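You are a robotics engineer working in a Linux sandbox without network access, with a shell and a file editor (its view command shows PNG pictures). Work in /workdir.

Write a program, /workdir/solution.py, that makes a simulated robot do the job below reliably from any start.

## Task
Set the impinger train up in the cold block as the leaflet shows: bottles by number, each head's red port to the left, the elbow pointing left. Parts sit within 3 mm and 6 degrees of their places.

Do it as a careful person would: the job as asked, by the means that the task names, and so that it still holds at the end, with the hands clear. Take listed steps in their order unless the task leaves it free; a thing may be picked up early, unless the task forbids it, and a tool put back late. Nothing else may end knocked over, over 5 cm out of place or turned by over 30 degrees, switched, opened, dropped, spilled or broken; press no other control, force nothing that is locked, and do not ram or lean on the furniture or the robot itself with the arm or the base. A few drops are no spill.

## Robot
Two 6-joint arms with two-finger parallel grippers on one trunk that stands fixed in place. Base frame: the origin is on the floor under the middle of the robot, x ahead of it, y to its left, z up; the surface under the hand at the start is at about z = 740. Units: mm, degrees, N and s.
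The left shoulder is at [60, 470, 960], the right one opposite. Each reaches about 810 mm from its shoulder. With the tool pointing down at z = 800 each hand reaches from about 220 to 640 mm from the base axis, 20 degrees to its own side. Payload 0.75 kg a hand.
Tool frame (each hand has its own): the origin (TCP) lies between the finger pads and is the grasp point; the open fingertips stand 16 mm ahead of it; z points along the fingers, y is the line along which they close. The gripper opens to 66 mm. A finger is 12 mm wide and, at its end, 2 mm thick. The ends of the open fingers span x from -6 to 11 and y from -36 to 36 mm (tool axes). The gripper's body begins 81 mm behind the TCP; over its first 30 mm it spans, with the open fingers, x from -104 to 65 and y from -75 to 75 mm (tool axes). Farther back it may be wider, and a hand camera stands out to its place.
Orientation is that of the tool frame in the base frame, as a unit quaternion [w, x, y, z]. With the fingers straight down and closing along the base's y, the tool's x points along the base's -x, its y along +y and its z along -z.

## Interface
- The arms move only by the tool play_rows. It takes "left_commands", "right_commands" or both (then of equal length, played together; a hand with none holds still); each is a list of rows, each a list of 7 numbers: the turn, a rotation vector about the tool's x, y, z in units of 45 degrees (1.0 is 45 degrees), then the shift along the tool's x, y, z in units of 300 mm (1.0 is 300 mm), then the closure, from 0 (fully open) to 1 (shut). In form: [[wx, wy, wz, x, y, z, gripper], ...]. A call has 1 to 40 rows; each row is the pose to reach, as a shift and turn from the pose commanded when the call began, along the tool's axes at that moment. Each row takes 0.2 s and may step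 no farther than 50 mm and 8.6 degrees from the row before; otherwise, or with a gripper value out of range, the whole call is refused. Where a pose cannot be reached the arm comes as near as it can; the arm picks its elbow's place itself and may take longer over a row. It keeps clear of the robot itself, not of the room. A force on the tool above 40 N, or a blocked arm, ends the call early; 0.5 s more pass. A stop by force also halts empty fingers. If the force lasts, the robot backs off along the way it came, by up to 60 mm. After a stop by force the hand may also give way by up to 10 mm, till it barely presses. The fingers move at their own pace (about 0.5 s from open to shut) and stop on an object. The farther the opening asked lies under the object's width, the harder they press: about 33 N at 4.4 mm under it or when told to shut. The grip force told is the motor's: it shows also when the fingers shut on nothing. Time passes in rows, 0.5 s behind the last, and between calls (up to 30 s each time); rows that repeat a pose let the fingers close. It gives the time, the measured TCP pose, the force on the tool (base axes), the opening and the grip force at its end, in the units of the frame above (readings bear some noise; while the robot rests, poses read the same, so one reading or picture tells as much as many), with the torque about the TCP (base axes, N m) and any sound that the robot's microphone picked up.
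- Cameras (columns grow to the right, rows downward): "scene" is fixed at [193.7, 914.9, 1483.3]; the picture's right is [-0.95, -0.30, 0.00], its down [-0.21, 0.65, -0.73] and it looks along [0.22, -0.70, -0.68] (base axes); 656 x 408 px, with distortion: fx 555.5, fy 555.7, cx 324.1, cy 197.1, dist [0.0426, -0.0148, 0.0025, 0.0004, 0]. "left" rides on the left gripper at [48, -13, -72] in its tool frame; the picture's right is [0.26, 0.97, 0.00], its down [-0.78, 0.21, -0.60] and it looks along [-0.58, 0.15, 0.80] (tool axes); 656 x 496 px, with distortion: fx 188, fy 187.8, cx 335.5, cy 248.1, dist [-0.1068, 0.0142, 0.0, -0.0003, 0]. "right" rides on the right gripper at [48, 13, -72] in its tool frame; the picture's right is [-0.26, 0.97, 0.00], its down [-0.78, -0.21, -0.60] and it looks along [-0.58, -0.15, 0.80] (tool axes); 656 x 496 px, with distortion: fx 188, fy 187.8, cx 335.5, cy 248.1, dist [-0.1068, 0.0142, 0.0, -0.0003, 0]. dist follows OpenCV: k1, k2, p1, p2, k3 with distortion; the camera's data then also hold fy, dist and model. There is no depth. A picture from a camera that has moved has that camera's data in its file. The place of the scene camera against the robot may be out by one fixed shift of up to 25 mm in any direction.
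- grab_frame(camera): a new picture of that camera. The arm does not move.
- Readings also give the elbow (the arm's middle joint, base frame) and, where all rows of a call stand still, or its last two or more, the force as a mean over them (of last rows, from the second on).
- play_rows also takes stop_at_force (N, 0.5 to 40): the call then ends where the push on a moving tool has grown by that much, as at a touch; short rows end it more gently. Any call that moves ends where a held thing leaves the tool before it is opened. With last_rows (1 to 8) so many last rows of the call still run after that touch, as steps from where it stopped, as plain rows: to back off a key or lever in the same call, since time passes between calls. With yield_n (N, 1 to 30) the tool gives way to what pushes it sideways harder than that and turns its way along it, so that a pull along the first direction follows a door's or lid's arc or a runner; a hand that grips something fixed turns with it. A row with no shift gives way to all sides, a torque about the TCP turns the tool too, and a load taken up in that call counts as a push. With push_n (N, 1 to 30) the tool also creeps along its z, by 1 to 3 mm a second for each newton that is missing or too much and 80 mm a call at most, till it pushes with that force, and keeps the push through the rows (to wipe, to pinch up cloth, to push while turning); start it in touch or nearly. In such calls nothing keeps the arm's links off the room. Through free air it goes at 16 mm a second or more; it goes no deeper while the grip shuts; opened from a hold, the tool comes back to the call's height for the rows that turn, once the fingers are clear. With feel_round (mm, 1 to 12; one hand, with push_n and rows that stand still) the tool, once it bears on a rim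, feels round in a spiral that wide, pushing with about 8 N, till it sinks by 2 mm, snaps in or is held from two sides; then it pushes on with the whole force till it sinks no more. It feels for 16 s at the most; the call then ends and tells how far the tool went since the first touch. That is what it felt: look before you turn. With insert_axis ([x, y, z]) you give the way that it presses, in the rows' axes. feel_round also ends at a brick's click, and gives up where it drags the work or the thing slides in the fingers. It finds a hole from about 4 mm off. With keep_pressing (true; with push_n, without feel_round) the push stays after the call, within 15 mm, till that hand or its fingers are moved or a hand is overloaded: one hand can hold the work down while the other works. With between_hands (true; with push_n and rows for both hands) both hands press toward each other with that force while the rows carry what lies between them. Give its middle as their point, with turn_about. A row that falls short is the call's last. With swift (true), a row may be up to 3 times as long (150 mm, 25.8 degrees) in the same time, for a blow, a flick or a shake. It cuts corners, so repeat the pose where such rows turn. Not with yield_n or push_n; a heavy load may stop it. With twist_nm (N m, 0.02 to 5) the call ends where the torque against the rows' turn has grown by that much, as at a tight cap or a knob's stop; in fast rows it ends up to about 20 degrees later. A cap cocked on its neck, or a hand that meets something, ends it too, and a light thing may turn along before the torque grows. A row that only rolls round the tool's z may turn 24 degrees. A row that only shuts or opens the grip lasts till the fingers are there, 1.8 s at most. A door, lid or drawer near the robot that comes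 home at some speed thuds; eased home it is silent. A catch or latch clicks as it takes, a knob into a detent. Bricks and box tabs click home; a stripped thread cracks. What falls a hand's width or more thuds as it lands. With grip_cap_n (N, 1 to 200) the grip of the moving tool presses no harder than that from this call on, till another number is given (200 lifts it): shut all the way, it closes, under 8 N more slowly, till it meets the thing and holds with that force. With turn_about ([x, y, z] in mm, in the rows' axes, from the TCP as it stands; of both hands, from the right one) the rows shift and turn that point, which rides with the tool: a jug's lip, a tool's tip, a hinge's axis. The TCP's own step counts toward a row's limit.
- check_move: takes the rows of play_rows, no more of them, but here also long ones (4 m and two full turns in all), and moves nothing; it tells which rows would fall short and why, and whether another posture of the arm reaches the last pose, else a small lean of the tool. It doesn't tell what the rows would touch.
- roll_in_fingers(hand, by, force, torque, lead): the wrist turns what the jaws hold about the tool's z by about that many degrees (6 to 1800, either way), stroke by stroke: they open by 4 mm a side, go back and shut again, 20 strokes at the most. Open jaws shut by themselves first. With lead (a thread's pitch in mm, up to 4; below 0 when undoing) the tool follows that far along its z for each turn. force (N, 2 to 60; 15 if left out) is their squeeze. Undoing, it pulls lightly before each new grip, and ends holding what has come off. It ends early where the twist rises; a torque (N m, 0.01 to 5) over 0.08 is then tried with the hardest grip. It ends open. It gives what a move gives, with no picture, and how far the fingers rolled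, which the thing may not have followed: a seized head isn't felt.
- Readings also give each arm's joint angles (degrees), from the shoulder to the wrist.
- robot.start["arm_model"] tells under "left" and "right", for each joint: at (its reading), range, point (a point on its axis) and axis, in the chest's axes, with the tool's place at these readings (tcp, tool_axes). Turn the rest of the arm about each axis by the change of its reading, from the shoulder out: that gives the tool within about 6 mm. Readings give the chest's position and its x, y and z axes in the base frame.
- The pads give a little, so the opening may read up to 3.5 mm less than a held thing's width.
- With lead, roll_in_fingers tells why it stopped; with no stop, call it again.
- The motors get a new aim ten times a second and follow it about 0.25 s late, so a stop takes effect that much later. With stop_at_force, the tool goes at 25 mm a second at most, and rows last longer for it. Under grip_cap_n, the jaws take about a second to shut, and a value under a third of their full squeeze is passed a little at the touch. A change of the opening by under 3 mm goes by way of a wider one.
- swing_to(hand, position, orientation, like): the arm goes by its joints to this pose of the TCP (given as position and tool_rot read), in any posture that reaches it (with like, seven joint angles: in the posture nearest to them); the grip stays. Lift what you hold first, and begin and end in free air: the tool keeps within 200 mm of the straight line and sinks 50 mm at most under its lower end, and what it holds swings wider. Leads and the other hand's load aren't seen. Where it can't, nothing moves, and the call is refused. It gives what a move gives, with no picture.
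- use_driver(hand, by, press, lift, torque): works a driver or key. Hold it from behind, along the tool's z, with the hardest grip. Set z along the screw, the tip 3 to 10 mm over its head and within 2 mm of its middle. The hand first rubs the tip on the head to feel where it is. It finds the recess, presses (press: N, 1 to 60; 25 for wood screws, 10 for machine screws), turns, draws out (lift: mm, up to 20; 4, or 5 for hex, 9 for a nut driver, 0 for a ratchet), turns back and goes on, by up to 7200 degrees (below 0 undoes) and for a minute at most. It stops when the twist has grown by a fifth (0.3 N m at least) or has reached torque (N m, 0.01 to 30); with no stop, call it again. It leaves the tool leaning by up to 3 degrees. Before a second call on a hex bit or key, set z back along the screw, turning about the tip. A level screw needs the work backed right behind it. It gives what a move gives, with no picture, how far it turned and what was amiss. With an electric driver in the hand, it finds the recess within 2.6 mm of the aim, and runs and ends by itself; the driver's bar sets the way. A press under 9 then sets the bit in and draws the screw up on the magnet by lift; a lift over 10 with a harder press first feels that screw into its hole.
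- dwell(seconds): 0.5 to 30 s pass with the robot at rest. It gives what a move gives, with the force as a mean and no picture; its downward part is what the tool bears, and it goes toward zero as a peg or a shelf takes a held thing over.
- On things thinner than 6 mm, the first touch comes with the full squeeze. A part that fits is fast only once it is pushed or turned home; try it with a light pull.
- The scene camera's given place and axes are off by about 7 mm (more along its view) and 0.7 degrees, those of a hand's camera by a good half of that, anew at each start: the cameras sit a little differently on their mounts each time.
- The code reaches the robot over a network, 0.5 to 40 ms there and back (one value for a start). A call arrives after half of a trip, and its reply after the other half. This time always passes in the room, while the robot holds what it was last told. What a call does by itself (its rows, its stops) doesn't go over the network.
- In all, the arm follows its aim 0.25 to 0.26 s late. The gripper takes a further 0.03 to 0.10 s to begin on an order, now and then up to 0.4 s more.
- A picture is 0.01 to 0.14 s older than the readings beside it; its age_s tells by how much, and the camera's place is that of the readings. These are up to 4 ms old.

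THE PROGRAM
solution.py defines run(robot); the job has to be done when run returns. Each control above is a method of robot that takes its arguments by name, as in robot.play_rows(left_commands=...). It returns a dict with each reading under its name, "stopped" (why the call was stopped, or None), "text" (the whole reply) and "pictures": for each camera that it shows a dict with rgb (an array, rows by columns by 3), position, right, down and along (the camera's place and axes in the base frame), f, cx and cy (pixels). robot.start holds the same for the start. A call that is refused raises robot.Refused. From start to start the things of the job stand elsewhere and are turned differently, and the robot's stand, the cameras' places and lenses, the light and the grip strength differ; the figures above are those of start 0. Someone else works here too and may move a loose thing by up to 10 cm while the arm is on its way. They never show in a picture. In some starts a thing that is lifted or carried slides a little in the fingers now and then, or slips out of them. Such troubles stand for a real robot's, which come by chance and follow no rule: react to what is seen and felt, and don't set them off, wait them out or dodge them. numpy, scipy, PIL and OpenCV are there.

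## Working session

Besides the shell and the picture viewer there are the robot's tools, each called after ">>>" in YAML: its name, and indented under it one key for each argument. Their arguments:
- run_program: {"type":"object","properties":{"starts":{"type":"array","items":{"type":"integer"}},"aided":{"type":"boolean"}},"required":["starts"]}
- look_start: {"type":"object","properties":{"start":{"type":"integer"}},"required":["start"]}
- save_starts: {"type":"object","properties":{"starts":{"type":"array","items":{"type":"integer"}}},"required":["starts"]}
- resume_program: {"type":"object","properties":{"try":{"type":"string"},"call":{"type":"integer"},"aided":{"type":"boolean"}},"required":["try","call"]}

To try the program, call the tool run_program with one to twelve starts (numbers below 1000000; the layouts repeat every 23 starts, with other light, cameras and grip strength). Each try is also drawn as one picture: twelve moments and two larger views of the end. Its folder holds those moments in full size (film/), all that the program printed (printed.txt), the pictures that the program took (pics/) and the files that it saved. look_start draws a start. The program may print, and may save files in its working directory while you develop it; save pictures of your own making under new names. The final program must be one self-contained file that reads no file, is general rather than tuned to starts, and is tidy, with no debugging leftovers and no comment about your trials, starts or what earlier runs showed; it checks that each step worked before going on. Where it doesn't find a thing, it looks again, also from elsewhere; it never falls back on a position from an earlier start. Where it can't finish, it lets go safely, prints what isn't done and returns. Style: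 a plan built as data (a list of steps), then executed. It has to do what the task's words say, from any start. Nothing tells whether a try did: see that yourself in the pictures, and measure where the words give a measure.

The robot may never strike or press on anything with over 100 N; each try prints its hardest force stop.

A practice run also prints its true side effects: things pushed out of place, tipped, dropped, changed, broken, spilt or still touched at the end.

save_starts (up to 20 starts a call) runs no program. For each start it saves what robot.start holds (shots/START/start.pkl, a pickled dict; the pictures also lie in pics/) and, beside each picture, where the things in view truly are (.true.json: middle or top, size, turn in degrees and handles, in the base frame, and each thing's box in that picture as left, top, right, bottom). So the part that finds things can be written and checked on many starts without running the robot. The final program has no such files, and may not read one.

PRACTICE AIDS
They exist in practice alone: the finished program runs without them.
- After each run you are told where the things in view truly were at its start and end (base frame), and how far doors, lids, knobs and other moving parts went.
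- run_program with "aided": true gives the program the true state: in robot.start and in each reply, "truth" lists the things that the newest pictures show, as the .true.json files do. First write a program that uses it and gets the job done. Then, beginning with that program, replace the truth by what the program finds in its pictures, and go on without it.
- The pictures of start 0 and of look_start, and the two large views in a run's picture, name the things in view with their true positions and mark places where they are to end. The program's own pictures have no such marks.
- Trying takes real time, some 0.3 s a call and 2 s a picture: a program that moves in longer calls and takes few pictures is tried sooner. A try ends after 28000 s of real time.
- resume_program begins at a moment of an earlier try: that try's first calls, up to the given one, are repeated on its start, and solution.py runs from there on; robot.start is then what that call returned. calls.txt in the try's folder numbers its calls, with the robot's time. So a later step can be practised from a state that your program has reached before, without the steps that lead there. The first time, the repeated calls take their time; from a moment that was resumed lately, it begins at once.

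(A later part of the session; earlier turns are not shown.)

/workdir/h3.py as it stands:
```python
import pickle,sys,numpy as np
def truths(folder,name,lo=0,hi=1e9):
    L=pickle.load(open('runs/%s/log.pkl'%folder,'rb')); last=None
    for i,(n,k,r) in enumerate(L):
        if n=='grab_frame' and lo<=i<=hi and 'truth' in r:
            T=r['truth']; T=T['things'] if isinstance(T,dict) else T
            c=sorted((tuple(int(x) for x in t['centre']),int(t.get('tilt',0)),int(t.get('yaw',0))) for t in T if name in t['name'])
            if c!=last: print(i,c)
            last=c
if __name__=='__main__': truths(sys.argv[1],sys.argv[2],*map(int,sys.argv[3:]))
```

>>> run_program:
  starts: [1,7,9,10,11,13,16,17,18,19,20,21]
  aided: true

```text
start 1: the program ran to its end; ended at 1398 s after 708 calls; force stops 0; side effects: none; picture: runs/029_start1/film.png
truly, at the start (base frame, mm): cold block middle [505.0, 165.0, 763.0], turned -90.0 degrees; red impinger bottle middle [361.0, 436.0, 790.0], turned -89.0 degrees; yellow impinger bottle middle [545.0, 384.0, 790.0], turned -73.0 degrees; green impinger bottle middle [472.0, 361.0, 790.0], turned -62.0 degrees; purple impinger bottle middle [443.0, 491.0, 790.0], turned -81.0 degrees; impinger head middle [341.0, -5.0, 756.0], turned 122.0 degrees; impinger head middle [436.0, -60.0, 804.0], turned -90.0 degrees; impinger head middle [510.0, -60.0, 804.0], turned -90.0 degrees; impinger head middle [618.0, 0.0, 758.0], turned 120.0 degrees; bridge tube middle [583.0, -305.0, 765.0], turned -123.0 degrees; bridge tube middle [348.0, 175.0, 765.0], turned 70.0 degrees; bridge tube middle [407.0, -309.0, 765.0], turned 152.0 degrees; inlet elbow middle [437.0, -251.0, 759.0], turned -105.0 degrees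; drying tube middle [687.0, -225.0, 780.0], turned 64.0 degrees; ice pack middle [575.0, 486.0, 777.0], turned 52.0 degrees; ice pack middle [638.0, 136.0, 777.0], turned 136.0 degrees
truly, at the end (base frame, mm): cold block middle [505.0, 165.0, 763.0], turned -90.0 degrees; red impinger bottle middle [483.0, 270.0, 800.0], turned 34.0 degrees; yellow impinger bottle middle [483.0, 200.0, 800.0], turned 106.0 degrees; green impinger bottle middle [483.0, 130.0, 800.0], turned 113.0 degrees; purple impinger bottle middle [483.0, 60.0, 800.0], turned -34.0 degrees; impinger head middle [484.0, 131.0, 822.0], turned -90.0 degrees; impinger head middle [483.0, 270.0, 822.0], turned -89.0 degrees; impinger head middle [483.0, 200.0, 822.0], turned -92.0 degrees; impinger head middle [483.0, 60.0, 822.0], turned -91.0 degrees; bridge tube middle [484.0, 95.0, 889.0], turned -90.0 degrees; bridge tube middle [484.0, 235.0, 889.0], turned -90.0 degrees; bridge tube middle [483.0, 166.0, 889.0], turned 91.0 degrees; inlet elbow middle [483.0, 291.0, 883.0], turned -90.0 degrees; drying tube middle [483.0, 48.0, 904.0], turned 98.0 degrees; ice pack middle [539.0, 235.0, 787.0], turned 90.0 degrees; ice pack middle [539.0, 95.0, 787.0], turned 90.0 degrees
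the head is gone from where it was
the head is gone from where it was
head onto bottle 3: the head doesn't sit in the fingers as it did
head onto bottle 4: the head doesn't sit in the fingers as it did
head onto bottle 4: the left arm stopped: stopped in row 2 (right hand): the held thing left the tool; the commanded pose is now the measured one
head onto bottle 4: the head doesn't sit in the fingers as it did
DONE
t 1398.4 cpu 180

start 7: the program ran to its end; ended at 896 s after 511 calls; force stops 0; side effects: none; picture: runs/029_start7/film.png
truly, at the start (base frame, mm): cold block middle [478.0, 155.0, 763.0], turned -85.0 degrees; red impinger bottle middle [285.0, 488.0, 790.0], turned 122.0 degrees; yellow impinger bottle middle [353.0, 366.0, 790.0], turned -159.0 degrees; green impinger bottle middle [280.0, 370.0, 790.0], turned -168.0 degrees; purple impinger bottle middle [510.0, 544.0, 790.0], turned 99.0 degrees; impinger head middle [364.0, -12.0, 758.0], turned 180.0 degrees; impinger head middle [389.0, -69.0, 804.0], turned -92.0 degrees; impinger head middle [463.0, -72.0, 804.0], turned -92.0 degrees; impinger head middle [537.0, -74.0, 804.0], turned -92.0 degrees; bridge tube middle [495.0, -304.0, 765.0], turned -163.0 degrees; bridge tube middle [482.0, -242.0, 765.0], turned 144.0 degrees; bridge tube middle [284.0, 49.0, 765.0], turned 51.0 degrees; inlet elbow middle [275.0, -277.0, 747.0], turned 87.0 degrees; drying tube middle [391.0, -181.0, 788.0], turned 3.0 degrees; ice pack middle [329.0, 227.0, 777.0], turned 100.0 degrees; ice pack middle [555.0, 430.0, 777.0], turned -95.0 degrees
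truly, at the end (base frame, mm): cold block middle [479.0, 155.0, 763.0], turned -85.0 degrees; red impinger bottle middle [448.0, 258.0, 800.0], turned 63.0 degrees; yellow impinger bottle middle [454.0, 189.0, 800.0], turned 117.0 degrees; green impinger bottle middle [460.0, 119.0, 800.0], turned 87.0 degrees; purple impinger bottle middle [465.0, 49.0, 800.0], turned 144.0 degrees; impinger head middle [466.0, 49.0, 822.0], turned -85.0 degrees; impinger head middle [448.0, 258.0, 822.0], turned -85.0 degrees; impinger head middle [454.0, 189.0, 822.0], turned -87.0 degrees; impinger head middle [460.0, 119.0, 822.0], turned -84.0 degrees; bridge tube middle [457.0, 154.0, 889.0], turned -84.0 degrees; bridge tube middle [463.0, 84.0, 889.0], turned 94.0 degrees; bridge tube middle [451.0, 223.0, 889.0], turned -85.0 degrees; inlet elbow middle [446.0, 279.0, 883.0], turned -84.0 degrees; drying tube middle [467.0, 37.0, 904.0], turned -60.0 degrees; ice pack middle [506.0, 227.0, 787.0], turned -85.0 degrees; ice pack middle [519.0, 88.0, 787.0], turned 95.0 degrees
elbow onto head 1: the elbow doesn't sit in the fingers as it did
DONE
t 896.0 cpu 94

start 9: the program ran to its end; ended at 1063 s after 594 calls; force stops 0; side effects: none; picture: runs/029_start9/film.png
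truly, at the start (base frame, mm): cold block middle [566.0, -54.0, 763.0], turned -82.0 degrees; red impinger bottle middle [420.0, 275.0, 790.0], turned -28.0 degrees; yellow impinger bottle middle [433.0, 100.0, 790.0], turned 22.0 degrees; green impinger bottle middle [395.0, 185.0, 790.0], turned -162.0 degrees; purple impinger bottle middle [561.0, 354.0, 790.0], turned 32.0 degrees; impinger head middle [383.0, -147.0, 756.0], turned -5.0 degrees; impinger head middle [473.0, -270.0, 804.0], turned -91.0 degrees; impinger head middle [547.0, -272.0, 804.0], turned -91.0 degrees; impinger head middle [621.0, -274.0, 804.0], turned -91.0 degrees; bridge tube middle [519.0, -469.0, 765.0], turned -97.0 degrees; bridge tube middle [567.0, -377.0, 773.0], turned -158.0 degrees; bridge tube middle [742.0, -460.0, 765.0], turned -29.0 degrees; inlet elbow middle [331.0, -335.0, 746.0], turned -23.0 degrees; drying tube middle [693.0, -204.0, 780.0], turned -171.0 degrees; ice pack middle [395.0, 9.0, 777.0], turned 54.0 degrees; ice pack middle [570.0, 230.0, 777.0], turned -60.0 degrees
truly, at the end (base frame, mm): cold block middle [565.0, -55.0, 763.0], turned -82.0 degrees; red impinger bottle middle [529.0, 46.0, 800.0], turned 6.0 degrees; yellow impinger bottle middle [539.0, -23.0, 800.0], turned 14.0 degrees; green impinger bottle middle [549.0, -92.0, 800.0], turned 175.0 degrees; purple impinger bottle middle [559.0, -162.0, 800.0], turned -52.0 degrees; impinger head middle [559.0, -162.0, 822.0], turned -80.0 degrees; impinger head middle [549.0, -92.0, 822.0], turned -83.0 degrees; impinger head middle [539.0, -23.0, 822.0], turned -81.0 degrees; impinger head middle [529.0, 47.0, 822.0], turned -82.0 degrees; bridge tube middle [534.0, 12.0, 889.0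], turned -82.0 degrees; bridge tube middle [544.0, -58.0, 889.0], turned 98.0 degrees; bridge tube middle [553.0, -127.0, 889.0], turned -82.0 degrees; inlet elbow middle [525.0, 67.0, 883.0], turned -79.0 degrees; drying tube middle [742.0, -167.0, 751.0], turned -127.0 degrees; ice pack middle [610.0, -119.0, 787.0], turned 99.0 degrees; ice pack middle [589.0, 20.0, 787.0], turned -82.0 degrees
elbow onto head 1: the head is not to be seen where it was
elbow onto head 1: the head is not to be seen where it was
drying tube onto head 4: the drying tube has escaped the fingers
the drying tube is gone from where it was
drying tube onto head 4: found no way to bring the drying tube to its place
drying tube onto head 4: found no way to bring the drying tube to its place
drying tube onto head 4: found no way to bring the drying tube to its place
drying tube onto head 4: found no way to bring the drying tube to its place
drying tube onto head 4: found no way to bring the drying tube to its place
END gave up on this: drying tube onto head 4
['drying tube onto head 4']
t 1062.8 cpu 102

start 10: the program ran to its end; ended at 1063 s after 456 calls; force stops 0; side effects: none; picture: runs/029_start10/film.png
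truly, at the start (base frame, mm): cold block middle [433.0, 92.0, 763.0], turned -97.0 degrees; red impinger bottle middle [275.0, 381.0, 790.0], turned 140.0 degrees; yellow impinger bottle middle [367.0, 347.0, 790.0], turned -51.0 degrees; green impinger bottle middle [304.0, 202.0, 790.0], turned -174.0 degrees; purple impinger bottle middle [281.0, 464.0, 790.0], turned 84.0 degrees; impinger head middle [363.0, -118.0, 804.0], turned -89.0 degrees; impinger head middle [437.0, -118.0, 804.0], turned -89.0 degrees; impinger head middle [511.0, -117.0, 804.0], turned -89.0 degrees; impinger head middle [626.0, -52.0, 756.0], turned 70.0 degrees; bridge tube middle [361.0, -372.0, 765.0], turned -32.0 degrees; bridge tube middle [290.0, 27.0, 765.0], turned -132.0 degrees; bridge tube middle [421.0, -219.0, 773.0], turned 178.0 degrees; inlet elbow middle [292.0, -217.0, 767.0], turned -95.0 degrees; drying tube middle [590.0, 37.0, 780.0], turned -119.0 degrees; ice pack middle [607.0, 254.0, 777.0], turned -152.0 degrees; ice pack middle [502.0, 360.0, 777.0], turned -119.0 degrees
truly, at the end (base frame, mm): cold block middle [433.0, 92.0, 763.0], turned -97.0 degrees; red impinger bottle middle [425.0, 199.0, 800.0], turned 47.0 degrees; yellow impinger bottle middle [416.0, 129.0, 800.0], turned -41.0 degrees; green impinger bottle middle [407.0, 60.0, 800.0], turned -163.0 degrees; purple impinger bottle middle [398.0, -9.0, 800.0], turned 126.0 degrees; impinger head middle [424.0, 199.0, 822.0], turned -97.0 degrees; impinger head middle [416.0, 129.0, 822.0], turned -97.0 degrees; impinger head middle [407.0, 59.0, 822.0], turned -98.0 degrees; impinger head middle [626.0, -52.0, 756.0], turned 70.0 degrees; bridge tube middle [361.0, -372.0, 765.0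], turned -32.0 degrees; bridge tube middle [290.0, 27.0, 765.0], turned -132.0 degrees; bridge tube middle [421.0, -219.0, 773.0], turned 178.0 degrees; inlet elbow middle [292.0, -217.0, 767.0], turned -95.0 degrees; drying tube middle [590.0, 37.0, 780.0], turned -119.0 degrees; ice pack middle [458.0, 18.0, 787.0], turned 83.0 degrees; ice pack middle [476.0, 157.0, 787.0], turned -97.0 degrees
head onto bottle 2: the head is not to be seen where it was
head onto bottle 4: the head is not to be seen where it was
the head is gone from where it was
head onto bottle 4: found no way to bring the head to its place
head onto bottle 4: found no way to bring the head to its place
head onto bottle 4: found no way to bring the head to its place
head onto bottle 4: found no way to bring the head to its place
head onto bottle 4: found no way to bring the head to its place
END gave up on this: head onto bottle 4
['head onto bottle 4', 'bridge from head 1 to head 2', 'bridge from head 2 to head 3', 'bridge from head 3 to head 4', 'elbow onto head 1', 'drying tube onto head 4']
t 1062.7 cpu 199

start 11: the program ran to its end; ended at 872 s after 493 calls; force stops 0; side effects: none; picture: runs/029_start11/film.png
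truly, at the start (base frame, mm): cold block middle [502.0, -39.0, 763.0], turned -86.0 degrees; red impinger bottle middle [395.0, 417.0, 790.0], turned 2.0 degrees; yellow impinger bottle middle [578.0, 180.0, 790.0], turned -114.0 degrees; green impinger bottle middle [376.0, 183.0, 790.0], turned -135.0 degrees; purple impinger bottle middle [473.0, 348.0, 790.0], turned 18.0 degrees; impinger head middle [327.0, -194.0, 756.0], turned -109.0 degrees; impinger head middle [425.0, -255.0, 804.0], turned -90.0 degrees; impinger head middle [499.0, -255.0, 804.0], turned -90.0 degrees; impinger head middle [573.0, -256.0, 804.0], turned -90.0 degrees; bridge tube middle [673.0, -295.0, 765.0], turned -100.0 degrees; bridge tube middle [614.0, -161.0, 765.0], turned -79.0 degrees; bridge tube middle [732.0, -382.0, 765.0], turned -95.0 degrees; inlet elbow middle [348.0, -459.0, 759.0], turned 75.0 degrees; drying tube middle [571.0, -323.0, 788.0], turned -109.0 degrees; ice pack middle [299.0, -48.0, 777.0], turned 107.0 degrees; ice pack middle [553.0, 347.0, 777.0], turned -109.0 degrees
truly, at the end (base frame, mm): cold block middle [502.0, -39.0, 763.0], turned -86.0 degrees; red impinger bottle middle [472.0, 64.0, 800.0], turned 28.0 degrees; yellow impinger bottle middle [477.0, -6.0, 800.0], turned -88.0 degrees; green impinger bottle middle [483.0, -75.0, 800.0], turned -131.0 degrees; purple impinger bottle middle [487.0, -146.0, 800.0], turned -73.0 degrees; impinger head middle [487.0, -146.0, 822.0], turned -86.0 degrees; impinger head middle [483.0, -76.0, 822.0], turned -88.0 degrees; impinger head middle [478.0, -6.0, 822.0], turned -86.0 degrees; impinger head middle [472.0, 63.0, 822.0], turned -85.0 degrees; bridge tube middle [481.0, -41.0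, 889.0], turned -85.0 degrees; bridge tube middle [485.0, -111.0, 889.0], turned -87.0 degrees; bridge tube middle [475.0, 29.0, 889.0], turned -85.0 degrees; inlet elbow middle [470.0, 84.0, 883.0], turned -84.0 degrees; drying tube middle [489.0, -158.0, 904.0], turned -96.0 degrees; ice pack middle [541.0, -106.0, 787.0], turned 94.0 degrees; ice pack middle [531.0, 33.0, 787.0], turned -86.0 degrees
DONE
t 872.2 cpu 101

start 13: the program crashed; ended at 1607 s after 824 calls; force stops 0; side effects: imp head0 on the floor; imp bend0 on the floor; imp elbow is still touched; picture: runs/029_start13/film.png
truly, at the start (base frame, mm): cold block middle [539.0, 131.0, 763.0], turned 102.0 degrees; red impinger bottle middle [317.0, 401.0, 790.0], turned -81.0 degrees; yellow impinger bottle middle [339.0, 157.0, 790.0], turned -83.0 degrees; green impinger bottle middle [386.0, 362.0, 790.0], turned -95.0 degrees; purple impinger bottle middle [399.0, 259.0, 790.0], turned -72.0 degrees; impinger head middle [336.0, 29.0, 759.0], turned 158.0 degrees; impinger head middle [439.0, -85.0, 804.0], turned -88.0 degrees; impinger head middle [513.0, -82.0, 804.0], turned -88.0 degrees; impinger head middle [587.0, -79.0, 804.0], turned -88.0 degrees; bridge tube middle [398.0, 67.0, 765.0], turned 92.0 degrees; bridge tube middle [318.0, -351.0, 765.0], turned 57.0 degrees; bridge tube middle [433.0, -249.0, 770.0], turned 106.0 degrees; inlet elbow middle [372.0, -337.0, 759.0], turned -61.0 degrees; drying tube middle [517.0, -176.0, 788.0], turned -5.0 degrees; ice pack middle [474.0, 583.0, 777.0], turned 35.0 degrees; ice pack middle [637.0, 370.0, 777.0], turned 36.0 degrees
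truly, at the end (base frame, mm): cold block middle [539.0, 131.0, 763.0], turned 102.0 degrees; red impinger bottle middle [582.0, 32.0, 800.0], turned -33.0 degrees; yellow impinger bottle middle [568.0, 102.0, 800.0], turned 173.0 degrees; green impinger bottle middle [554.0, 170.0, 800.0], turned 34.0 degrees; purple impinger bottle middle [540.0, 239.0, 800.0], turned 148.0 degrees; impinger head middle [568.0, 102.0, 822.0], turned 102.0 degrees; impinger head middle [554.0, 169.0, 822.0], turned 101.0 degrees; impinger head middle [540.0, 239.0, 822.0], turned 102.0 degrees; bridge tube middle [547.0, 204.0, 889.0], turned 102.0 degrees; inlet elbow middle [284.0, -549.0, 1061.0], turned 180.0 degrees; drying tube middle [517.0, -176.0, 788.0], turned -5.0 degrees; ice pack middle [492.0, 193.0, 787.0], turned -78.0 degrees; ice pack middle [520.0, 55.0, 787.0], turned -79.0 degrees; head rack middle [477.0, -83.0, 786.0], turned -88.0 degrees; peg board middle [481.0, -206.0, 750.0], turned -89.0 degrees; leaflet middle [833.0, 124.0, 873.0], turned -96.0 degrees
bottle 4 into well 4: the left arm stopped: stopped in row 6 (left hand): the held thing left the tool; the commanded pose is now the measured one
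bottle 4 into well 4: the bottle 4 doesn't sit in the fingers as it did
bottle 4 into well 4: the bottle 4 can't be lined up
head onto bottle 2: the head doesn't sit in the fingers as it did
head onto bottle 4: the bottle 4 is not to be seen where it was
elbow onto head 1: the elbow doesn't sit in the fingers as it did
elbow onto head 1: the head is not to be seen where it was
the bridge is gone from where it was
elbow onto head 1: the head is not to be seen where it was
the head is gone from where it was
t 1607.3 cpu 156
Traceback (most recent call last):
  File "solution.py", line 2992, in run
    try: job.run()
         ~~~~~~~^^
  File "solution.py", line 2849, in run
    self.persist(step.title, functools.partial(self.do, step))
    ~~~~~~~~~~~~^^^^^^^^^^^^^^^^^^^^^^^^^^^^^^^^^^^^^^^^^^^^^^
  File "solution.py", line 2811, in persist
    return action()
  File "solution.py", line 2921, in call
    try: r = fn(*a, **k)
             ~~^^^^^^^^^
  File "solution.py", line 2796, in do
    legs = self.planner.route([self.held.thing], seat_of(step, self.block), self.held)[1]
                                                 ~~~~~~~^^^^^^^^^^^^^^^^^^
  File "solution.py", line 2252, in seat_of
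    bases = [(below.thing if below else block).pose for below, _ in step.anchors]
             ^^^^^^^^^^^^^^^^^^^^^^^^^^^^^^^^^^^^^^
AttributeError: 'NoneType' object has no attribute 'pose'

start 16: the program ran to its end; ended at 2602 s after 1066 calls; force stops 10, the hardest at 58 N; side effects: none; picture: runs/029_start16/film.png
truly, at the start (base frame, mm): cold block middle [465.0, 104.0, 763.0], turned -90.0 degrees; red impinger bottle middle [297.0, 496.0, 790.0], turned 42.0 degrees; yellow impinger bottle middle [448.0, 379.0, 790.0], turned -107.0 degrees; green impinger bottle middle [279.0, 341.0, 790.0], turned 119.0 degrees; purple impinger bottle middle [312.0, 409.0, 790.0], turned 8.0 degrees; impinger head middle [310.0, -44.0, 756.0], turned 103.0 degrees; impinger head middle [401.0, -124.0, 804.0], turned -89.0 degrees; impinger head middle [475.0, -123.0, 804.0], turned -89.0 degrees; impinger head middle [549.0, -122.0, 804.0], turned -89.0 degrees; bridge tube middle [663.0, -123.0, 765.0], turned 48.0 degrees; bridge tube middle [368.0, -234.0, 773.0], turned -170.0 degrees; bridge tube middle [394.0, -386.0, 765.0], turned -177.0 degrees; inlet elbow middle [321.0, -296.0, 759.0], turned -24.0 degrees; drying tube middle [516.0, -337.0, 780.0], turned 77.0 degrees; ice pack middle [358.0, 201.0, 777.0], turned 107.0 degrees; ice pack middle [574.0, 348.0, 777.0], turned 9.0 degrees
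truly, at the end (base frame, mm): cold block middle [465.0, 104.0, 763.0], turned -90.0 degrees; red impinger bottle middle [443.0, 209.0, 800.0], turned -90.0 degrees; yellow impinger bottle middle [448.0, 379.0, 790.0], turned -107.0 degrees; green impinger bottle middle [279.0, 341.0, 790.0], turned 119.0 degrees; purple impinger bottle middle [314.0, 410.0, 790.0], turned 3.0 degrees; impinger head middle [310.0, -44.0, 756.0], turned 103.0 degrees; impinger head middle [401.0, -124.0, 804.0], turned -89.0 degrees; impinger head middle [475.0, -123.0, 804.0], turned -89.0 degrees; impinger head middle [549.0, -122.0, 804.0], turned -89.0 degrees; bridge tube middle [663.0, -123.0, 765.0], turned 48.0 degrees; bridge tube middle [368.0, -234.0, 773.0], turned -170.0 degrees; bridge tube middle [394.0, -386.0, 765.0], turned -177.0 degrees; inlet elbow middle [321.0, -296.0, 759.0], turned -24.0 degrees; drying tube middle [516.0, -337.0, 780.0], turned 77.0 degrees; ice pack middle [500.0, 34.0, 787.0], turned 90.0 degrees; ice pack middle [499.0, 173.0, 787.0], turned -90.0 degrees
: the force on the tool passed its limit at 53 N (the readings are from after the stop); the commanded pose is now the measured one
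left out a view: the right arm stopped: stopped in row 4 (right hand): the force on the tool passed its limit at 54 N (the readings are from after the stop); the commanded pose is now the measured one
left out a view: the right arm stopped: stopped in row 12 (right hand): the force on the tool passed its limit at 40 N (the readings are from after the stop); the commanded pose is now the measured one
bottle 1 into well 1: no bottle 1 is to be seen
left out a view: the right arm stopped: stopped in row 8 (right hand): the force on the tool passed its limit at 52 N (the readings are from after the stop); the commanded pose is now the measured one
left out a view: the right arm stopped: stopped in row 4 (right hand): the force on the tool passed its limit at 58 N (the readings are from after the stop); the commanded pose is now the measured one
left out a view: the right arm stopped: stopped in row 12 (right hand): the force on the tool passed its limit at 40 N (the readings are from after the stop); the commanded pose is now the measured one
bottle 1 into well 1: no bottle 1 is to be seen
left out a view: the right arm stopped: stopped in row 9 (right hand): the force on the tool passed its limit at 55 N (the readings are from after the stop); the commanded pose is now the measured one
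left out a view: the right arm stopped: stopped in row 4 (right hand): the force on the tool passed its limit at 53 N (the readings are from after the stop); the commanded pose is now the measured one
left out a view: the right arm stopped: stopped in row 12 (right hand): the force on the tool passed its limit at 40 N (the readings are from after the stop); the commanded pose is now the measured one
bottle 1 into well 1: no bottle 1 is to be seen
left out a view: the right arm stopped: stopped in row 10 (right hand): the arm was blocked (hand on something outside); the commanded pose is now the measured one
left out a view: the right arm stopped: stopped in row 4 (right hand): the force on the tool passed its limit at 48 N (the readings are from after the stop); the commanded pose is now the measured one
left out a view: the right arm stopped: stopped in row 13 (right hand): the arm was blocked (hand on something outside); the commanded pose is now the measured one
bottle 1 into well 1: no bottle 1 is to be seen
END dev time limit
t 2601.9 cpu 126

start 17: the program ran to its end; ended at 1175 s after 615 calls; force stops 0; side effects: none; picture: runs/029_start17/film.png
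truly, at the start (base frame, mm): cold block middle [458.0, -113.0, 763.0], turned 173.0 degrees; red impinger bottle middle [333.0, 285.0, 790.0], turned -130.0 degrees; yellow impinger bottle middle [490.0, 120.0, 790.0], turned -88.0 degrees; green impinger bottle middle [331.0, 144.0, 790.0], turned 159.0 degrees; purple impinger bottle middle [504.0, 182.0, 790.0], turned -80.0 degrees; impinger head middle [362.0, -260.0, 804.0], turned -90.0 degrees; impinger head middle [436.0, -260.0, 804.0], turned -90.0 degrees; impinger head middle [510.0, -260.0, 804.0], turned -90.0 degrees; impinger head middle [687.0, -270.0, 752.0], turned -119.0 degrees; bridge tube middle [597.0, -362.0, 773.0], turned 19.0 degrees; bridge tube middle [687.0, -339.0, 765.0], turned 6.0 degrees; bridge tube middle [402.0, -454.0, 765.0], turned 128.0 degrees; inlet elbow middle [289.0, -325.0, 759.0], turned -47.0 degrees; drying tube middle [555.0, -488.0, 780.0], turned 142.0 degrees; ice pack middle [399.0, 50.0, 777.0], turned -136.0 degrees; ice pack middle [435.0, 363.0, 777.0], turned -133.0 degrees
truly, at the end (base frame, mm): cold block middle [458.0, -113.0, 763.0], turned 173.0 degrees; red impinger bottle middle [565.0, -104.0, 800.0], turned 54.0 degrees; yellow impinger bottle middle [496.0, -95.0, 800.0], turned 180.0 degrees; green impinger bottle middle [427.0, -86.0, 800.0], turned -131.0 degrees; purple impinger bottle middle [357.0, -77.0, 800.0], turned 3.0 degrees; impinger head middle [565.0, -104.0, 822.0], turned 174.0 degrees; impinger head middle [427.0, -86.0, 822.0], turned 176.0 degrees; impinger head middle [496.0, -95.0, 822.0], turned 172.0 degrees; impinger head middle [357.0, -77.0, 822.0], turned 172.0 degrees; bridge tube middle [531.0, -100.0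, 889.0], turned -7.0 degrees; bridge tube middle [392.0, -82.0, 889.0], turned -8.0 degrees; bridge tube middle [461.0, -90.0, 889.0], turned -7.0 degrees; inlet elbow middle [586.0, -106.0, 883.0], turned 173.0 degrees; drying tube middle [345.0, -75.0, 904.0], turned 1.0 degrees; ice pack middle [523.0, -156.0, 787.0], turned 173.0 degrees; ice pack middle [385.0, -137.0, 787.0], turned 173.0 degrees
ice pack into slot 2: the ice pack doesn't sit right
bottle 1 into well 1: the bottle 1 doesn't sit in the fingers as it did
bottle 1 into well 1: found no good grasp on the bottle 1
bottle 1 into well 1: the bottle 1 doesn't sit in the fingers as it did
bottle 1 into well 1: found no good grasp on the bottle 1
DONE
t 1174.6 cpu 120

start 18: the program ran to its end; ended at 977 s after 558 calls; force stops 0; side effects: none; picture: runs/029_start18/film.png
truly, at the start (base frame, mm): cold block middle [486.0, 14.0, 763.0], turned -90.0 degrees; red impinger bottle middle [419.0, 465.0, 790.0], turned 21.0 degrees; yellow impinger bottle middle [498.0, 223.0, 790.0], turned 24.0 degrees; green impinger bottle middle [414.0, 255.0, 790.0], turned -130.0 degrees; purple impinger bottle middle [510.0, 371.0, 790.0], turned -20.0 degrees; impinger head middle [319.0, -170.0, 756.0], turned 120.0 degrees; impinger head middle [432.0, -216.0, 804.0], turned -83.0 degrees; impinger head middle [506.0, -207.0, 804.0], turned -83.0 degrees; impinger head middle [647.0, -87.0, 756.0], turned -161.0 degrees; bridge tube middle [403.0, -309.0, 773.0], turned -72.0 degrees; bridge tube middle [489.0, -494.0, 765.0], turned -158.0 degrees; bridge tube middle [729.0, -204.0, 765.0], turned 65.0 degrees; inlet elbow middle [328.0, -325.0, 767.0], turned -6.0 degrees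; drying tube middle [594.0, -402.0, 780.0], turned 49.0 degrees; ice pack middle [614.0, 303.0, 777.0], turned 9.0 degrees; ice pack middle [358.0, 154.0, 777.0], turned 157.0 degrees
truly, at the end (base frame, mm): cold block middle [486.0, 14.0, 763.0], turned -90.0 degrees; red impinger bottle middle [464.0, 119.0, 800.0], turned 124.0 degrees; yellow impinger bottle middle [464.0, 49.0, 800.0], turned 73.0 degrees; green impinger bottle middle [464.0, -22.0, 800.0], turned -79.0 degrees; purple impinger bottle middle [464.0, -91.0, 800.0], turned 31.0 degrees; impinger head middle [465.0, -91.0, 822.0], turned -91.0 degrees; impinger head middle [465.0, 119.0, 822.0], turned -91.0 degrees; impinger head middle [464.0, 49.0, 822.0], turned -90.0 degrees; impinger head middle [464.0, -22.0, 822.0], turned -91.0 degrees; bridge tube middle [464.0, 14.0, 889.0], turned -90.0 degrees; bridge tube middle [465.0, 84.0, 889.0], turned -90.0 degrees; bridge tube middle [464.0, -56.0, 889.0], turned 91.0 degrees; inlet elbow middle [465.0, 140.0, 883.0], turned -90.0 degrees; drying tube middle [464.0, -103.0, 904.0], turned -132.0 degrees; ice pack middle [521.0, 84.0, 787.0], turned -90.0 degrees; ice pack middle [521.0, -56.0, 787.0], turned -90.0 degrees
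head onto bottle 3: the head is not to be seen where it was
DONE
t 977.3 cpu 108

start 19: the program ran to its end; ended at 997 s after 545 calls; force stops 0; side effects: none; picture: runs/029_start19/film.png
truly, at the start (base frame, mm): cold block middle [505.0, -35.0, 763.0], turned -90.0 degrees; red impinger bottle middle [362.0, 351.0, 790.0], turned -109.0 degrees; yellow impinger bottle middle [584.0, 225.0, 790.0], turned -108.0 degrees; green impinger bottle middle [349.0, 92.0, 790.0], turned 61.0 degrees; purple impinger bottle middle [391.0, 230.0, 790.0], turned -167.0 degrees; impinger head middle [362.0, -193.0, 756.0], turned -119.0 degrees; impinger head middle [393.0, -126.0, 756.0], turned 165.0 degrees; impinger head middle [510.0, -260.0, 805.0], turned -90.0 degrees; impinger head middle [627.0, -206.0, 756.0], turned -83.0 degrees; bridge tube middle [708.0, -416.0, 765.0], turned -127.0 degrees; bridge tube middle [383.0, -490.0, 765.0], turned -143.0 degrees; bridge tube middle [413.0, -419.0, 770.0], turned 67.0 degrees; inlet elbow middle [325.0, -326.0, 767.0], turned -87.0 degrees; drying tube middle [759.0, -326.0, 780.0], turned 66.0 degrees; ice pack middle [354.0, -12.0, 777.0], turned 27.0 degrees; ice pack middle [469.0, 343.0, 777.0], turned -146.0 degrees
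truly, at the end (base frame, mm): cold block middle [505.0, -35.0, 763.0], turned -90.0 degrees; red impinger bottle middle [483.0, 70.0, 800.0], turned -164.0 degrees; yellow impinger bottle middle [483.0, 0.0, 800.0], turned -156.0 degrees; green impinger bottle middle [483.0, -70.0, 800.0], turned 51.0 degrees; purple impinger bottle middle [483.0, -140.0, 800.0], turned 164.0 degrees; impinger head middle [483.0, -140.0, 822.0], turned -87.0 degrees; impinger head middle [483.0, -71.0, 822.0], turned -87.0 degrees; impinger head middle [483.0, 70.0, 822.0], turned -90.0 degrees; impinger head middle [483.0, -1.0, 822.0], turned -91.0 degrees; bridge tube middle [708.0, -416.0, 765.0], turned -127.0 degrees; bridge tube middle [483.0, 35.0, 889.0], turned 90.0 degrees; bridge tube middle [453.0, -564.0, 765.0], turned 20.0 degrees; inlet elbow middle [325.0, -326.0, 767.0], turned -88.0 degrees; drying tube middle [759.0, -326.0, 780.0], turned 66.0 degrees; ice pack middle [539.0, -105.0, 787.0], turned 90.0 degrees; ice pack middle [540.0, 34.0, 787.0], turned -90.0 degrees
bottle 3 into well 3: the bottle 3 is not to be seen where it was
head onto bottle 2: the head has moved
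head onto bottle 2: the head has moved
head onto bottle 2: the head is not to be seen where it was
bridge from head 2 to head 3: the bridge has not gone home
bridge from head 2 to head 3: the head is not to be seen where it was
bridge from head 2 to head 3: the head is not to be seen where it was
bridge from head 2 to head 3: the head is not to be seen where it was
bridge from head 2 to head 3: the head is not to be seen where it was
bridge from head 2 to head 3: the head is not to be seen where it was
END gave up on this: bridge from head 2 to head 3
['bridge from head 2 to head 3', 'bridge from head 3 to head 4', 'elbow onto head 1', 'drying tube onto head 4']
t 997.2 cpu 108

start 20: the program ran to its end; ended at 1056 s after 577 calls; force stops 0; side effects: none; picture: runs/029_start20/film.png
truly, at the start (base frame, mm): cold block middle [505.0, 15.0, 763.0], turned -90.0 degrees; red impinger bottle middle [363.0, 384.0, 790.0], turned -76.0 degrees; yellow impinger bottle middle [387.0, 184.0, 790.0], turned 94.0 degrees; green impinger bottle middle [309.0, 94.0, 790.0], turned -9.0 degrees; purple impinger bottle middle [395.0, 297.0, 790.0], turned -158.0 degrees; impinger head middle [302.0, -177.0, 756.0], turned -168.0 degrees; impinger head middle [371.0, -60.0, 756.0], turned 79.0 degrees; impinger head middle [510.0, -210.0, 804.0], turned -90.0 degrees; impinger head middle [584.0, -210.0, 804.0], turned -90.0 degrees; bridge tube middle [525.0, -291.0, 773.0], turned 60.0 degrees; bridge tube middle [709.0, -303.0, 765.0], turned -61.0 degrees; bridge tube middle [371.0, -303.0, 773.0], turned -46.0 degrees; inlet elbow middle [421.0, -413.0, 759.0], turned 157.0 degrees; drying tube middle [413.0, -458.0, 780.0], turned -5.0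 degrees; ice pack middle [639.0, 97.0, 777.0], turned 123.0 degrees; ice pack middle [582.0, 318.0, 777.0], turned -46.0 degrees
truly, at the end (base frame, mm): cold block middle [505.0, 15.0, 763.0], turned -90.0 degrees; red impinger bottle middle [484.0, 120.0, 800.0], turned 24.0 degrees; yellow impinger bottle middle [483.0, 50.0, 800.0], turned 136.0 degrees; green impinger bottle middle [483.0, -20.0, 800.0], turned -32.0 degrees; purple impinger bottle middle [483.0, -90.0, 800.0], turned -50.0 degrees; impinger head middle [484.0, -90.0, 822.0], turned -89.0 degrees; impinger head middle [483.0, 120.0, 822.0], turned -90.0 degrees; impinger head middle [484.0, 50.0, 822.0], turned -90.0 degrees; impinger head middle [483.0, -20.0, 822.0], turned -92.0 degrees; bridge tube middle [484.0, 15.0, 889.0], turned 90.0 degrees; bridge tube middle [483.0, -55.0, 889.0], turned -90.0 degrees; bridge tube middle [484.0, 85.0, 889.0], turned -89.0 degrees; inlet elbow middle [483.0, 142.0, 883.0], turned -88.0 degrees; drying tube middle [484.0, -102.0, 904.0], turned 129.0 degrees; ice pack middle [539.0, -55.0, 787.0], turned 90.0 degrees; ice pack middle [539.0, 85.0, 787.0], turned -90.0 degrees
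bottle 4 into well 4: the bottle 4 is not to be seen where it was
head onto bottle 2: the head is not to be seen where it was
DONE
t 1056.0 cpu 107

start 21: the program ran to its end; ended at 1044 s after 561 calls; force stops 0; side effects: none; picture: runs/029_start21/film.png
truly, at the start (base frame, mm): cold block middle [442.0, 105.0, 763.0], turned 179.0 degrees; red impinger bottle middle [303.0, 455.0, 790.0], turned 116.0 degrees; yellow impinger bottle middle [506.0, 222.0, 790.0], turned 167.0 degrees; green impinger bottle middle [330.0, 221.0, 790.0], turned -96.0 degrees; purple impinger bottle middle [370.0, 364.0, 790.0], turned 173.0 degrees; impinger head middle [332.0, -55.0, 756.0], turned 110.0 degrees; impinger head middle [419.0, -89.0, 756.0], turned -84.0 degrees; impinger head middle [440.0, -173.0, 804.0], turned -89.0 degrees; impinger head middle [597.0, -37.0, 756.0], turned 25.0 degrees; bridge tube middle [668.0, -197.0, 765.0], turned -64.0 degrees; bridge tube middle [525.0, -51.0, 765.0], turned 21.0 degrees; bridge tube middle [354.0, -393.0, 765.0], turned -60.0 degrees; inlet elbow middle [307.0, -271.0, 767.0], turned 86.0 degrees; drying tube middle [626.0, -355.0, 780.0], turned -136.0 degrees; ice pack middle [530.0, 294.0, 777.0], turned 154.0 degrees; ice pack middle [551.0, 468.0, 777.0], turned -83.0 degrees
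truly, at the end (base frame, mm): cold block middle [442.0, 105.0, 763.0], turned 179.0 degrees; red impinger bottle middle [547.0, 124.0, 800.0], turned 153.0 degrees; yellow impinger bottle middle [478.0, 126.0, 800.0], turned -64.0 degrees; green impinger bottle middle [407.0, 127.0, 800.0], turned 126.0 degrees; purple impinger bottle middle [338.0, 128.0, 800.0], turned 178.0 degrees; impinger head middle [477.0, 126.0, 822.0], turned 180.0 degrees; impinger head middle [408.0, 127.0, 822.0], turned 179.0 degrees; impinger head middle [548.0, 124.0, 822.0], turned 178.0 degrees; impinger head middle [338.0, 127.0, 822.0], turned 178.0 degrees; bridge tube middle [373.0, 127.0, 889.0], turned 1.0 degrees; bridge tube middle [442.0, 127.0, 889.0], turned -1.0 degrees; bridge tube middle [513.0, 125.0, 889.0], turned 179.0 degrees; inlet elbow middle [570.0, 123.0, 883.0], turned 178.0 degrees; drying tube middle [326.0, 128.0, 904.0], turned -48.0 degrees; ice pack middle [371.0, 72.0, 787.0], turned 179.0 degrees; ice pack middle [512.0, 69.0, 787.0], turned -1.0 degrees
head onto bottle 1: the head doesn't sit in the fingers as it did
DONE
t 1044.1 cpu 99
```

```bash
cd /workdir; cat dd.sh; grep -n "bottle 1 into" runs/029_start16/diary.txt | head -2; awk '/bottle 1 into/{f=1} f' runs/029_start16/diary.txt | grep -v "  trim" | cut -c1-190 | head -40; python h3.py 029_start16 "red imp" 0 200
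```

```text
#!/bin/bash
# dd.sh FOLDER lo hi : diary lines between call numbers
awk -v lo=$2 -v hi=$3 '{split($0,a,"#"); n=a[2]+0; if (n>=lo && n<=hi) print}' runs/$1/diary.txt | cut -c1-${4:-170}
53: 287.0 #126 ===== bottle 1 into well 1 cpu 34
98: 421.8 #188 ===== bottle 1 into well 1 cpu 43
 287.0 #126 ===== bottle 1 into well 1 cpu 34
 287.0 #126 route 9.5 left h2 o56 > right h2 o56 > left h0 o56 [295. 494. 883.] tilt 178 pitch 2 skew 0 [ 0.  0. 55.]
 294.1 #129   look bot1:0.76/94(0.5,0.7)
 296.1 #131   look bot1:0.78/106(0.5,0.4)
 300.0 #133   shut 42 40.8
 301.7 #135   look *bot1:0.84/105(1.4,1.5)
 301.7 #135 route 8.9 left h2 o56 > right h2 o56 > left h0 o56
 306.5 #137   look *bot1:0.82/91(0.2,0.2) colk:0.98/41(1.1,0.2)
 312.7 #140   look colk:0.95/39(0.8,0.1) *bot1:0.76/185(1.9,0.3)
 316.6 #143   look colk:1.00/35(0.4,0.0) *bot1:0.85/149(0.3,0.3)
 320.2 #145   shut 42 39.0
 323.5 #148   look *bot1:0.84/163(0.6,0.8) colk:0.95/63(0.1,0.0)
 323.5 #148 route 4.2 right h2 o56 > left h0 o56
 335.2 #151   look *bot1:?0.58/201(0.0,0.0) colk:1.00/61(1.0,0.2)
 340.5 #153   look colk:1.00/109(0.3,0.1) *bot1:0.90/64(1.0,0.3)
 342.2 #155   look colk:1.00/88(0.2,0.0) head:NO0.40/195(0.0,0.0) *bot1:0.86/70(0.5,0.2)
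 345.9 #157   shut 42 40.9
 349.2 #160   look *bot1:?0.62/178(0.0,0.0) colk:1.00/86(0.1,0.0) head:NO0.25/197(0.0,0.0)
 349.2 #160 route 0.2 left h0 o56
 362.7 #163   look *bot1:?0.46/224(0.0,0.0) colk:0.98/132(0.3,0.1)
 368.1 #167   look *bot1:?0.56/227(0.0,0.0) colk:0.94/126(0.2,0.0)
 368.1 #167   push_home pitch 30 q [ 44.  16. 109. -37.  37.  70.]
 371.9 #169     sink [  1.9  -2.8 -29.6  -0.8  -0.7  -0.5] F [-0.7, 2.7, 0.2] 
 374.1 #170     line [ 0.9  0.9  2.3  0.2 -0.2  0.1] F [0.2, 0.3, 0.6] 
 376.1 #172     press 0 [ 0.6  0.9  2.2  0.2 -0.1  0. ] F [0.6, 0.0, -0.9] 
 376.1 #173   look *bot1:?0.61/165(0.0,0.0) colk:0.97/110(0.4,0.1)
 379.7 #175     line [ 30.9   2.4 -59.1   0.6   0.1  -0.3] F [3.2, -3.3, -1.8] 
 379.7 #176   look colk:0.97/144(0.1,0.1) bot1:?0.46/120(0.0,0.0)
 379.7 #176   SEAT [ 0.8 -0.  -2.1] 0.1 deg
 379.7 #176 confirm bottle 1
 385.3 #178   look colk:0.99/339(0.2,0.0) bot1:NO0.22/78(0.0,0.0)
 392.0 #180   look colk:0.96/153(0.2,0.0) bot1:NO0.18/88(0.0,0.0)
 399.6 #182   look colk:1.00/105(0.4,0.1) bot1:NO0.21/50(0.0,0.0)
 410.9 #185   look colk:0.98/114(0.8,0.1) bot1:NO0.21/64(0.0,0.0)
 421.8 #188   look colk:1.00/148(1.0,0.2) bot1:NO0.23/84(0.0,0.0)
 421.8 #188 LOSE bottle 1
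 421.8 #188 TROUBLE in do the bottle 1 is not in its place
 421.8 #188 ===== bottle 1 into well 1 cpu 43
 421.8 #188 confirm head
 429.0 #190   look colk:1.00/25(0.6,0.0) head:0.88/181(0.1,0.4)
4 [((297, 496, 790), 0, 42)]
135 [((300, 497, 849), 1, 42)]
137 [((410, -46, 874), 66, -7)]
143 [((411, -47, 874), 66, -7)]
148 [((411, -46, 874), 66, -7)]
151 [((430, 126, 933), 144, 162)]
153 [((430, 126, 932), 144, 162)]
160 [((429, 126, 930), 144, 162)]
163 [((441, 210, 902), 179, -87)]
167 [((442, 210, 886), 179, -87)]
173 [((442, 208, 839), 179, -87)]
176 [((443, 209, 800), 180, -90)]
```

```bash
cd /workdir && awk '/elbow onto/{f=1} f' runs/029_start13/diary.txt | grep -v "  trim" | cut -c1-190 | head -70; grep -n "elbow onto" runs/029_start13/diary.txt | head -1
```

```text
1223.2 #654 ===== elbow onto head 1 cpu 111
1223.2 #654 route 5.2 right h2 o21 [ 369. -345.  741.] tilt 0 pitch 42 skew 0 [ 0.  0. 55.]
1234.4 #658   look elbw:1.00/86(0.2,0.1)
1244.1 #664   look elbw:0.96/79(0.5,0.1)
1256.6 #670   shut 6.7 5.2
1258.3 #672   look *elbw:1.00/45(3.5,2.1)
1258.3 #672 route 3.3 right h2 o21
1266.8 #674   look *elbw:0.88/41(1.3,1.6) colk:0.79/138(0.9,0.2) head:0.84/137(0.1,0.3)
1270.5 #677   look *elbw:0.97/33(0.3,1.1) colk:0.87/111(0.4,0.0) head:0.97/116(0.2,0.2)
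1270.5 #677   push_home pitch 41 q [ 39.  53.  41.  17.  47. -81.]
1274.4 #679     sink [ 0.4  1.  -1.8  0.2 -0.5 -0.2] F [-5.8, -5.5, 1.0] 
1275.4 #680     line [-3.4  0.  -2.  -0.4  0.2  0.4] F [5.4, 4.4, 3.7] 
1277.2 #682     press 0 [-3.3  1.  -4.7  0.   0.5  0.1] F [-5.8, -4.8, -1.0] 
1277.2 #683   look *elbw:0.87/31(0.6,0.8) colk:0.94/81(0.1,0.1) head:0.82/90(2.5,3.1)
1280.5 #685     press 5 [-3.3  3.2 -2.6  0.7  0.2 -0.5] F [-6.2, -5.9, 0.2] 
1280.5 #686   look *elbw:0.75/40(1.4,0.3) colk:1.00/73(0.3,0.0) head:0.98/75(0.9,0.4)
1284.8 #688     press 12 [-14.   22.9  14.2   2.4  -0.7   0.7] F [-1.3, -1.7, 2.0] 
1284.8 #689   look *elbw:NO0.07/42(0.0,0.0) colk:0.98/50(0.2,0.0)
1284.8 #689 TROUBLE in do the elbow doesn't sit in the fingers as it did
1286.8 #690     line [-2.8  6.9 -2.2  1.4  0.2 -0.2] F [3.0, 0.6, -4.2] 
1288.2 #691     line [ -4.5   4.9 -26.3   0.4   2.2  -0.3] F [4.8, 2.9, -2.3] 
1290.1 #692   shut 0 5.3
1293.9 #693 confirm elbow
1298.7 #695   look colk:0.99/200(0.4,0.0) *elbw:1.00/86(5.6,23.0)
1304.5 #697   look colk:?0.00/4(0.0,0.0) head:NO0.03/58(0.0,0.0) brie:NO0.01/119(0.0,0.0) *elbw:1.00/41(3.1,5.0)
1304.5 #697 ===== elbow onto head 1 cpu 115
1304.5 #697 route 11.8 right h2 o21 > left h0 o29 > right h2 o21
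1312.4 #700   look *elbw:?0.90/10(0.0,0.0) colk:1.00/98(0.5,0.1) brie:NO0.02/143(0.0,0.0)
1319.8 #703   look colk:0.96/53(1.1,0.3) head:NO0.38/71(0.0,0.0) head:NO0.35/70(0.0,0.0) head:NO0.13/75(0.0,0.0) brie:NO0.00/139(0.0,0.0) *elbw:0.97/32(0.8,0.9)
1325.7 #707   look colk:0.98/47(0.3,0.1) head:NO0.33/100(0.0,0.0) head:NO0.13/110(0.0,0.0) brie:NO0.00/151(0.0,0.0) *elbw:1.00/41(0.3,1.2)
1331.9 #710   shut 15.3 15.1
1335.2 #713   look *elbw:?0.62/45(0.0,0.0) colk:0.92/50(0.1,0.0) head:NO0.15/119(0.0,0.0) brie:NO0.00/148(0.0,0.0)
1335.2 #713 route 7.7 left h0 o29 > right h2 o21
1345.7 #716   look *elbw:?0.60/47(0.0,0.0)
1351.0 #718   look colk:?1.00/11(0.0,0.0) head:NO0.07/131(0.0,0.0) *elbw:0.82/61(1.4,3.2)
1354.9 #721   look colk:?0.79/19(0.0,0.0) head:NO0.06/131(0.0,0.0) brie:NO0.00/149(0.0,0.0) *elbw:0.92/60(0.4,0.4)
1363.7 #723   shut 6.7 9.3
1367.0 #726   look *elbw:0.93/84(0.2,1.0) colk:0.99/94(0.3,0.1) head:NO0.07/107(0.0,0.0) brie:NO0.00/197(0.0,0.0)
1367.0 #726 route 3.6 right h2 o21
1377.3 #729   look *elbw:0.93/81(0.9,0.2) colk:0.99/135(2.1,0.3) head:NO0.23/87(0.0,0.0) brie:NO0.00/154(0.0,0.0)
1377.3 #729 TROUBLE in do the head is not to be seen where it was
1380.8 #731   shut 0 9.2
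1380.8 #732   look *elbw:0.94/81(0.4,0.0) colk:1.00/136(0.1,0.0) head:NO0.20/88(0.0,0.0) brie:NO0.00/155(0.0,0.0)
1380.8 #732 ===== elbow onto head 1 cpu 121
1380.8 #732 confirm bridge
1392.1 #735   look colk:0.97/79(0.5,0.0) head:NO0.10/117(0.0,0.0) brie:NO0.00/169(0.0,0.0)
1398.8 #737   look colk:0.99/83(0.1,0.0) brie:NO0.00/103(0.0,0.0)
1403.8 #739   look colk:1.00/191(0.4,0.1) head:NO0.15/121(0.0,0.0) brie:NO0.00/189(0.0,0.0)
1403.8 #739 LOSE bridge
1403.8 #739 search ['bridge']
1417.9 #745 lacking ['bridge']
1438.9 #757 lacking ['bridge']
1454.9 #763 lacking ['bridge']
1467.2 #769 lacking ['bridge']
1478.8 #775 lacking ['bridge']
1478.8 #775 route 3.6 right h2 o21
1491.7 #778   look *elbw:0.94/79(0.7,0.5) colk:0.99/138(1.4,0.2) head:NO0.17/130(0.0,0.0)
1491.7 #778 TROUBLE in do the head is not to be seen where it was
1495.1 #780   shut 0 8.8
1495.1 #781   look *elbw:0.91/79(0.1,0.1) colk:0.99/134(0.1,0.0) head:NO0.14/136(0.0,0.0)
1495.1 #781 ===== elbow onto head 1 cpu 127
1495.1 #781 confirm head
1506.7 #784   look colk:1.00/72(0.6,0.1) head:NO0.07/158(0.0,0.0)
1511.8 #786   look colk:1.00/54(0.2,0.1) head:NO0.11/151(0.0,0.0)
1515.4 #788   look colk:1.00/115(0.2,0.0) head:NO0.07/145(0.0,0.0)
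1515.4 #788 LOSE head
1515.4 #788 search ['bridge', 'head']
1525.6 #794 lacking ['bridge']
1554.5 #806 lacking ['bridge']
1571.1 #812 lacking ['bridge']
406:1223.2 #654 ===== elbow onto head 1 cpu 111
```

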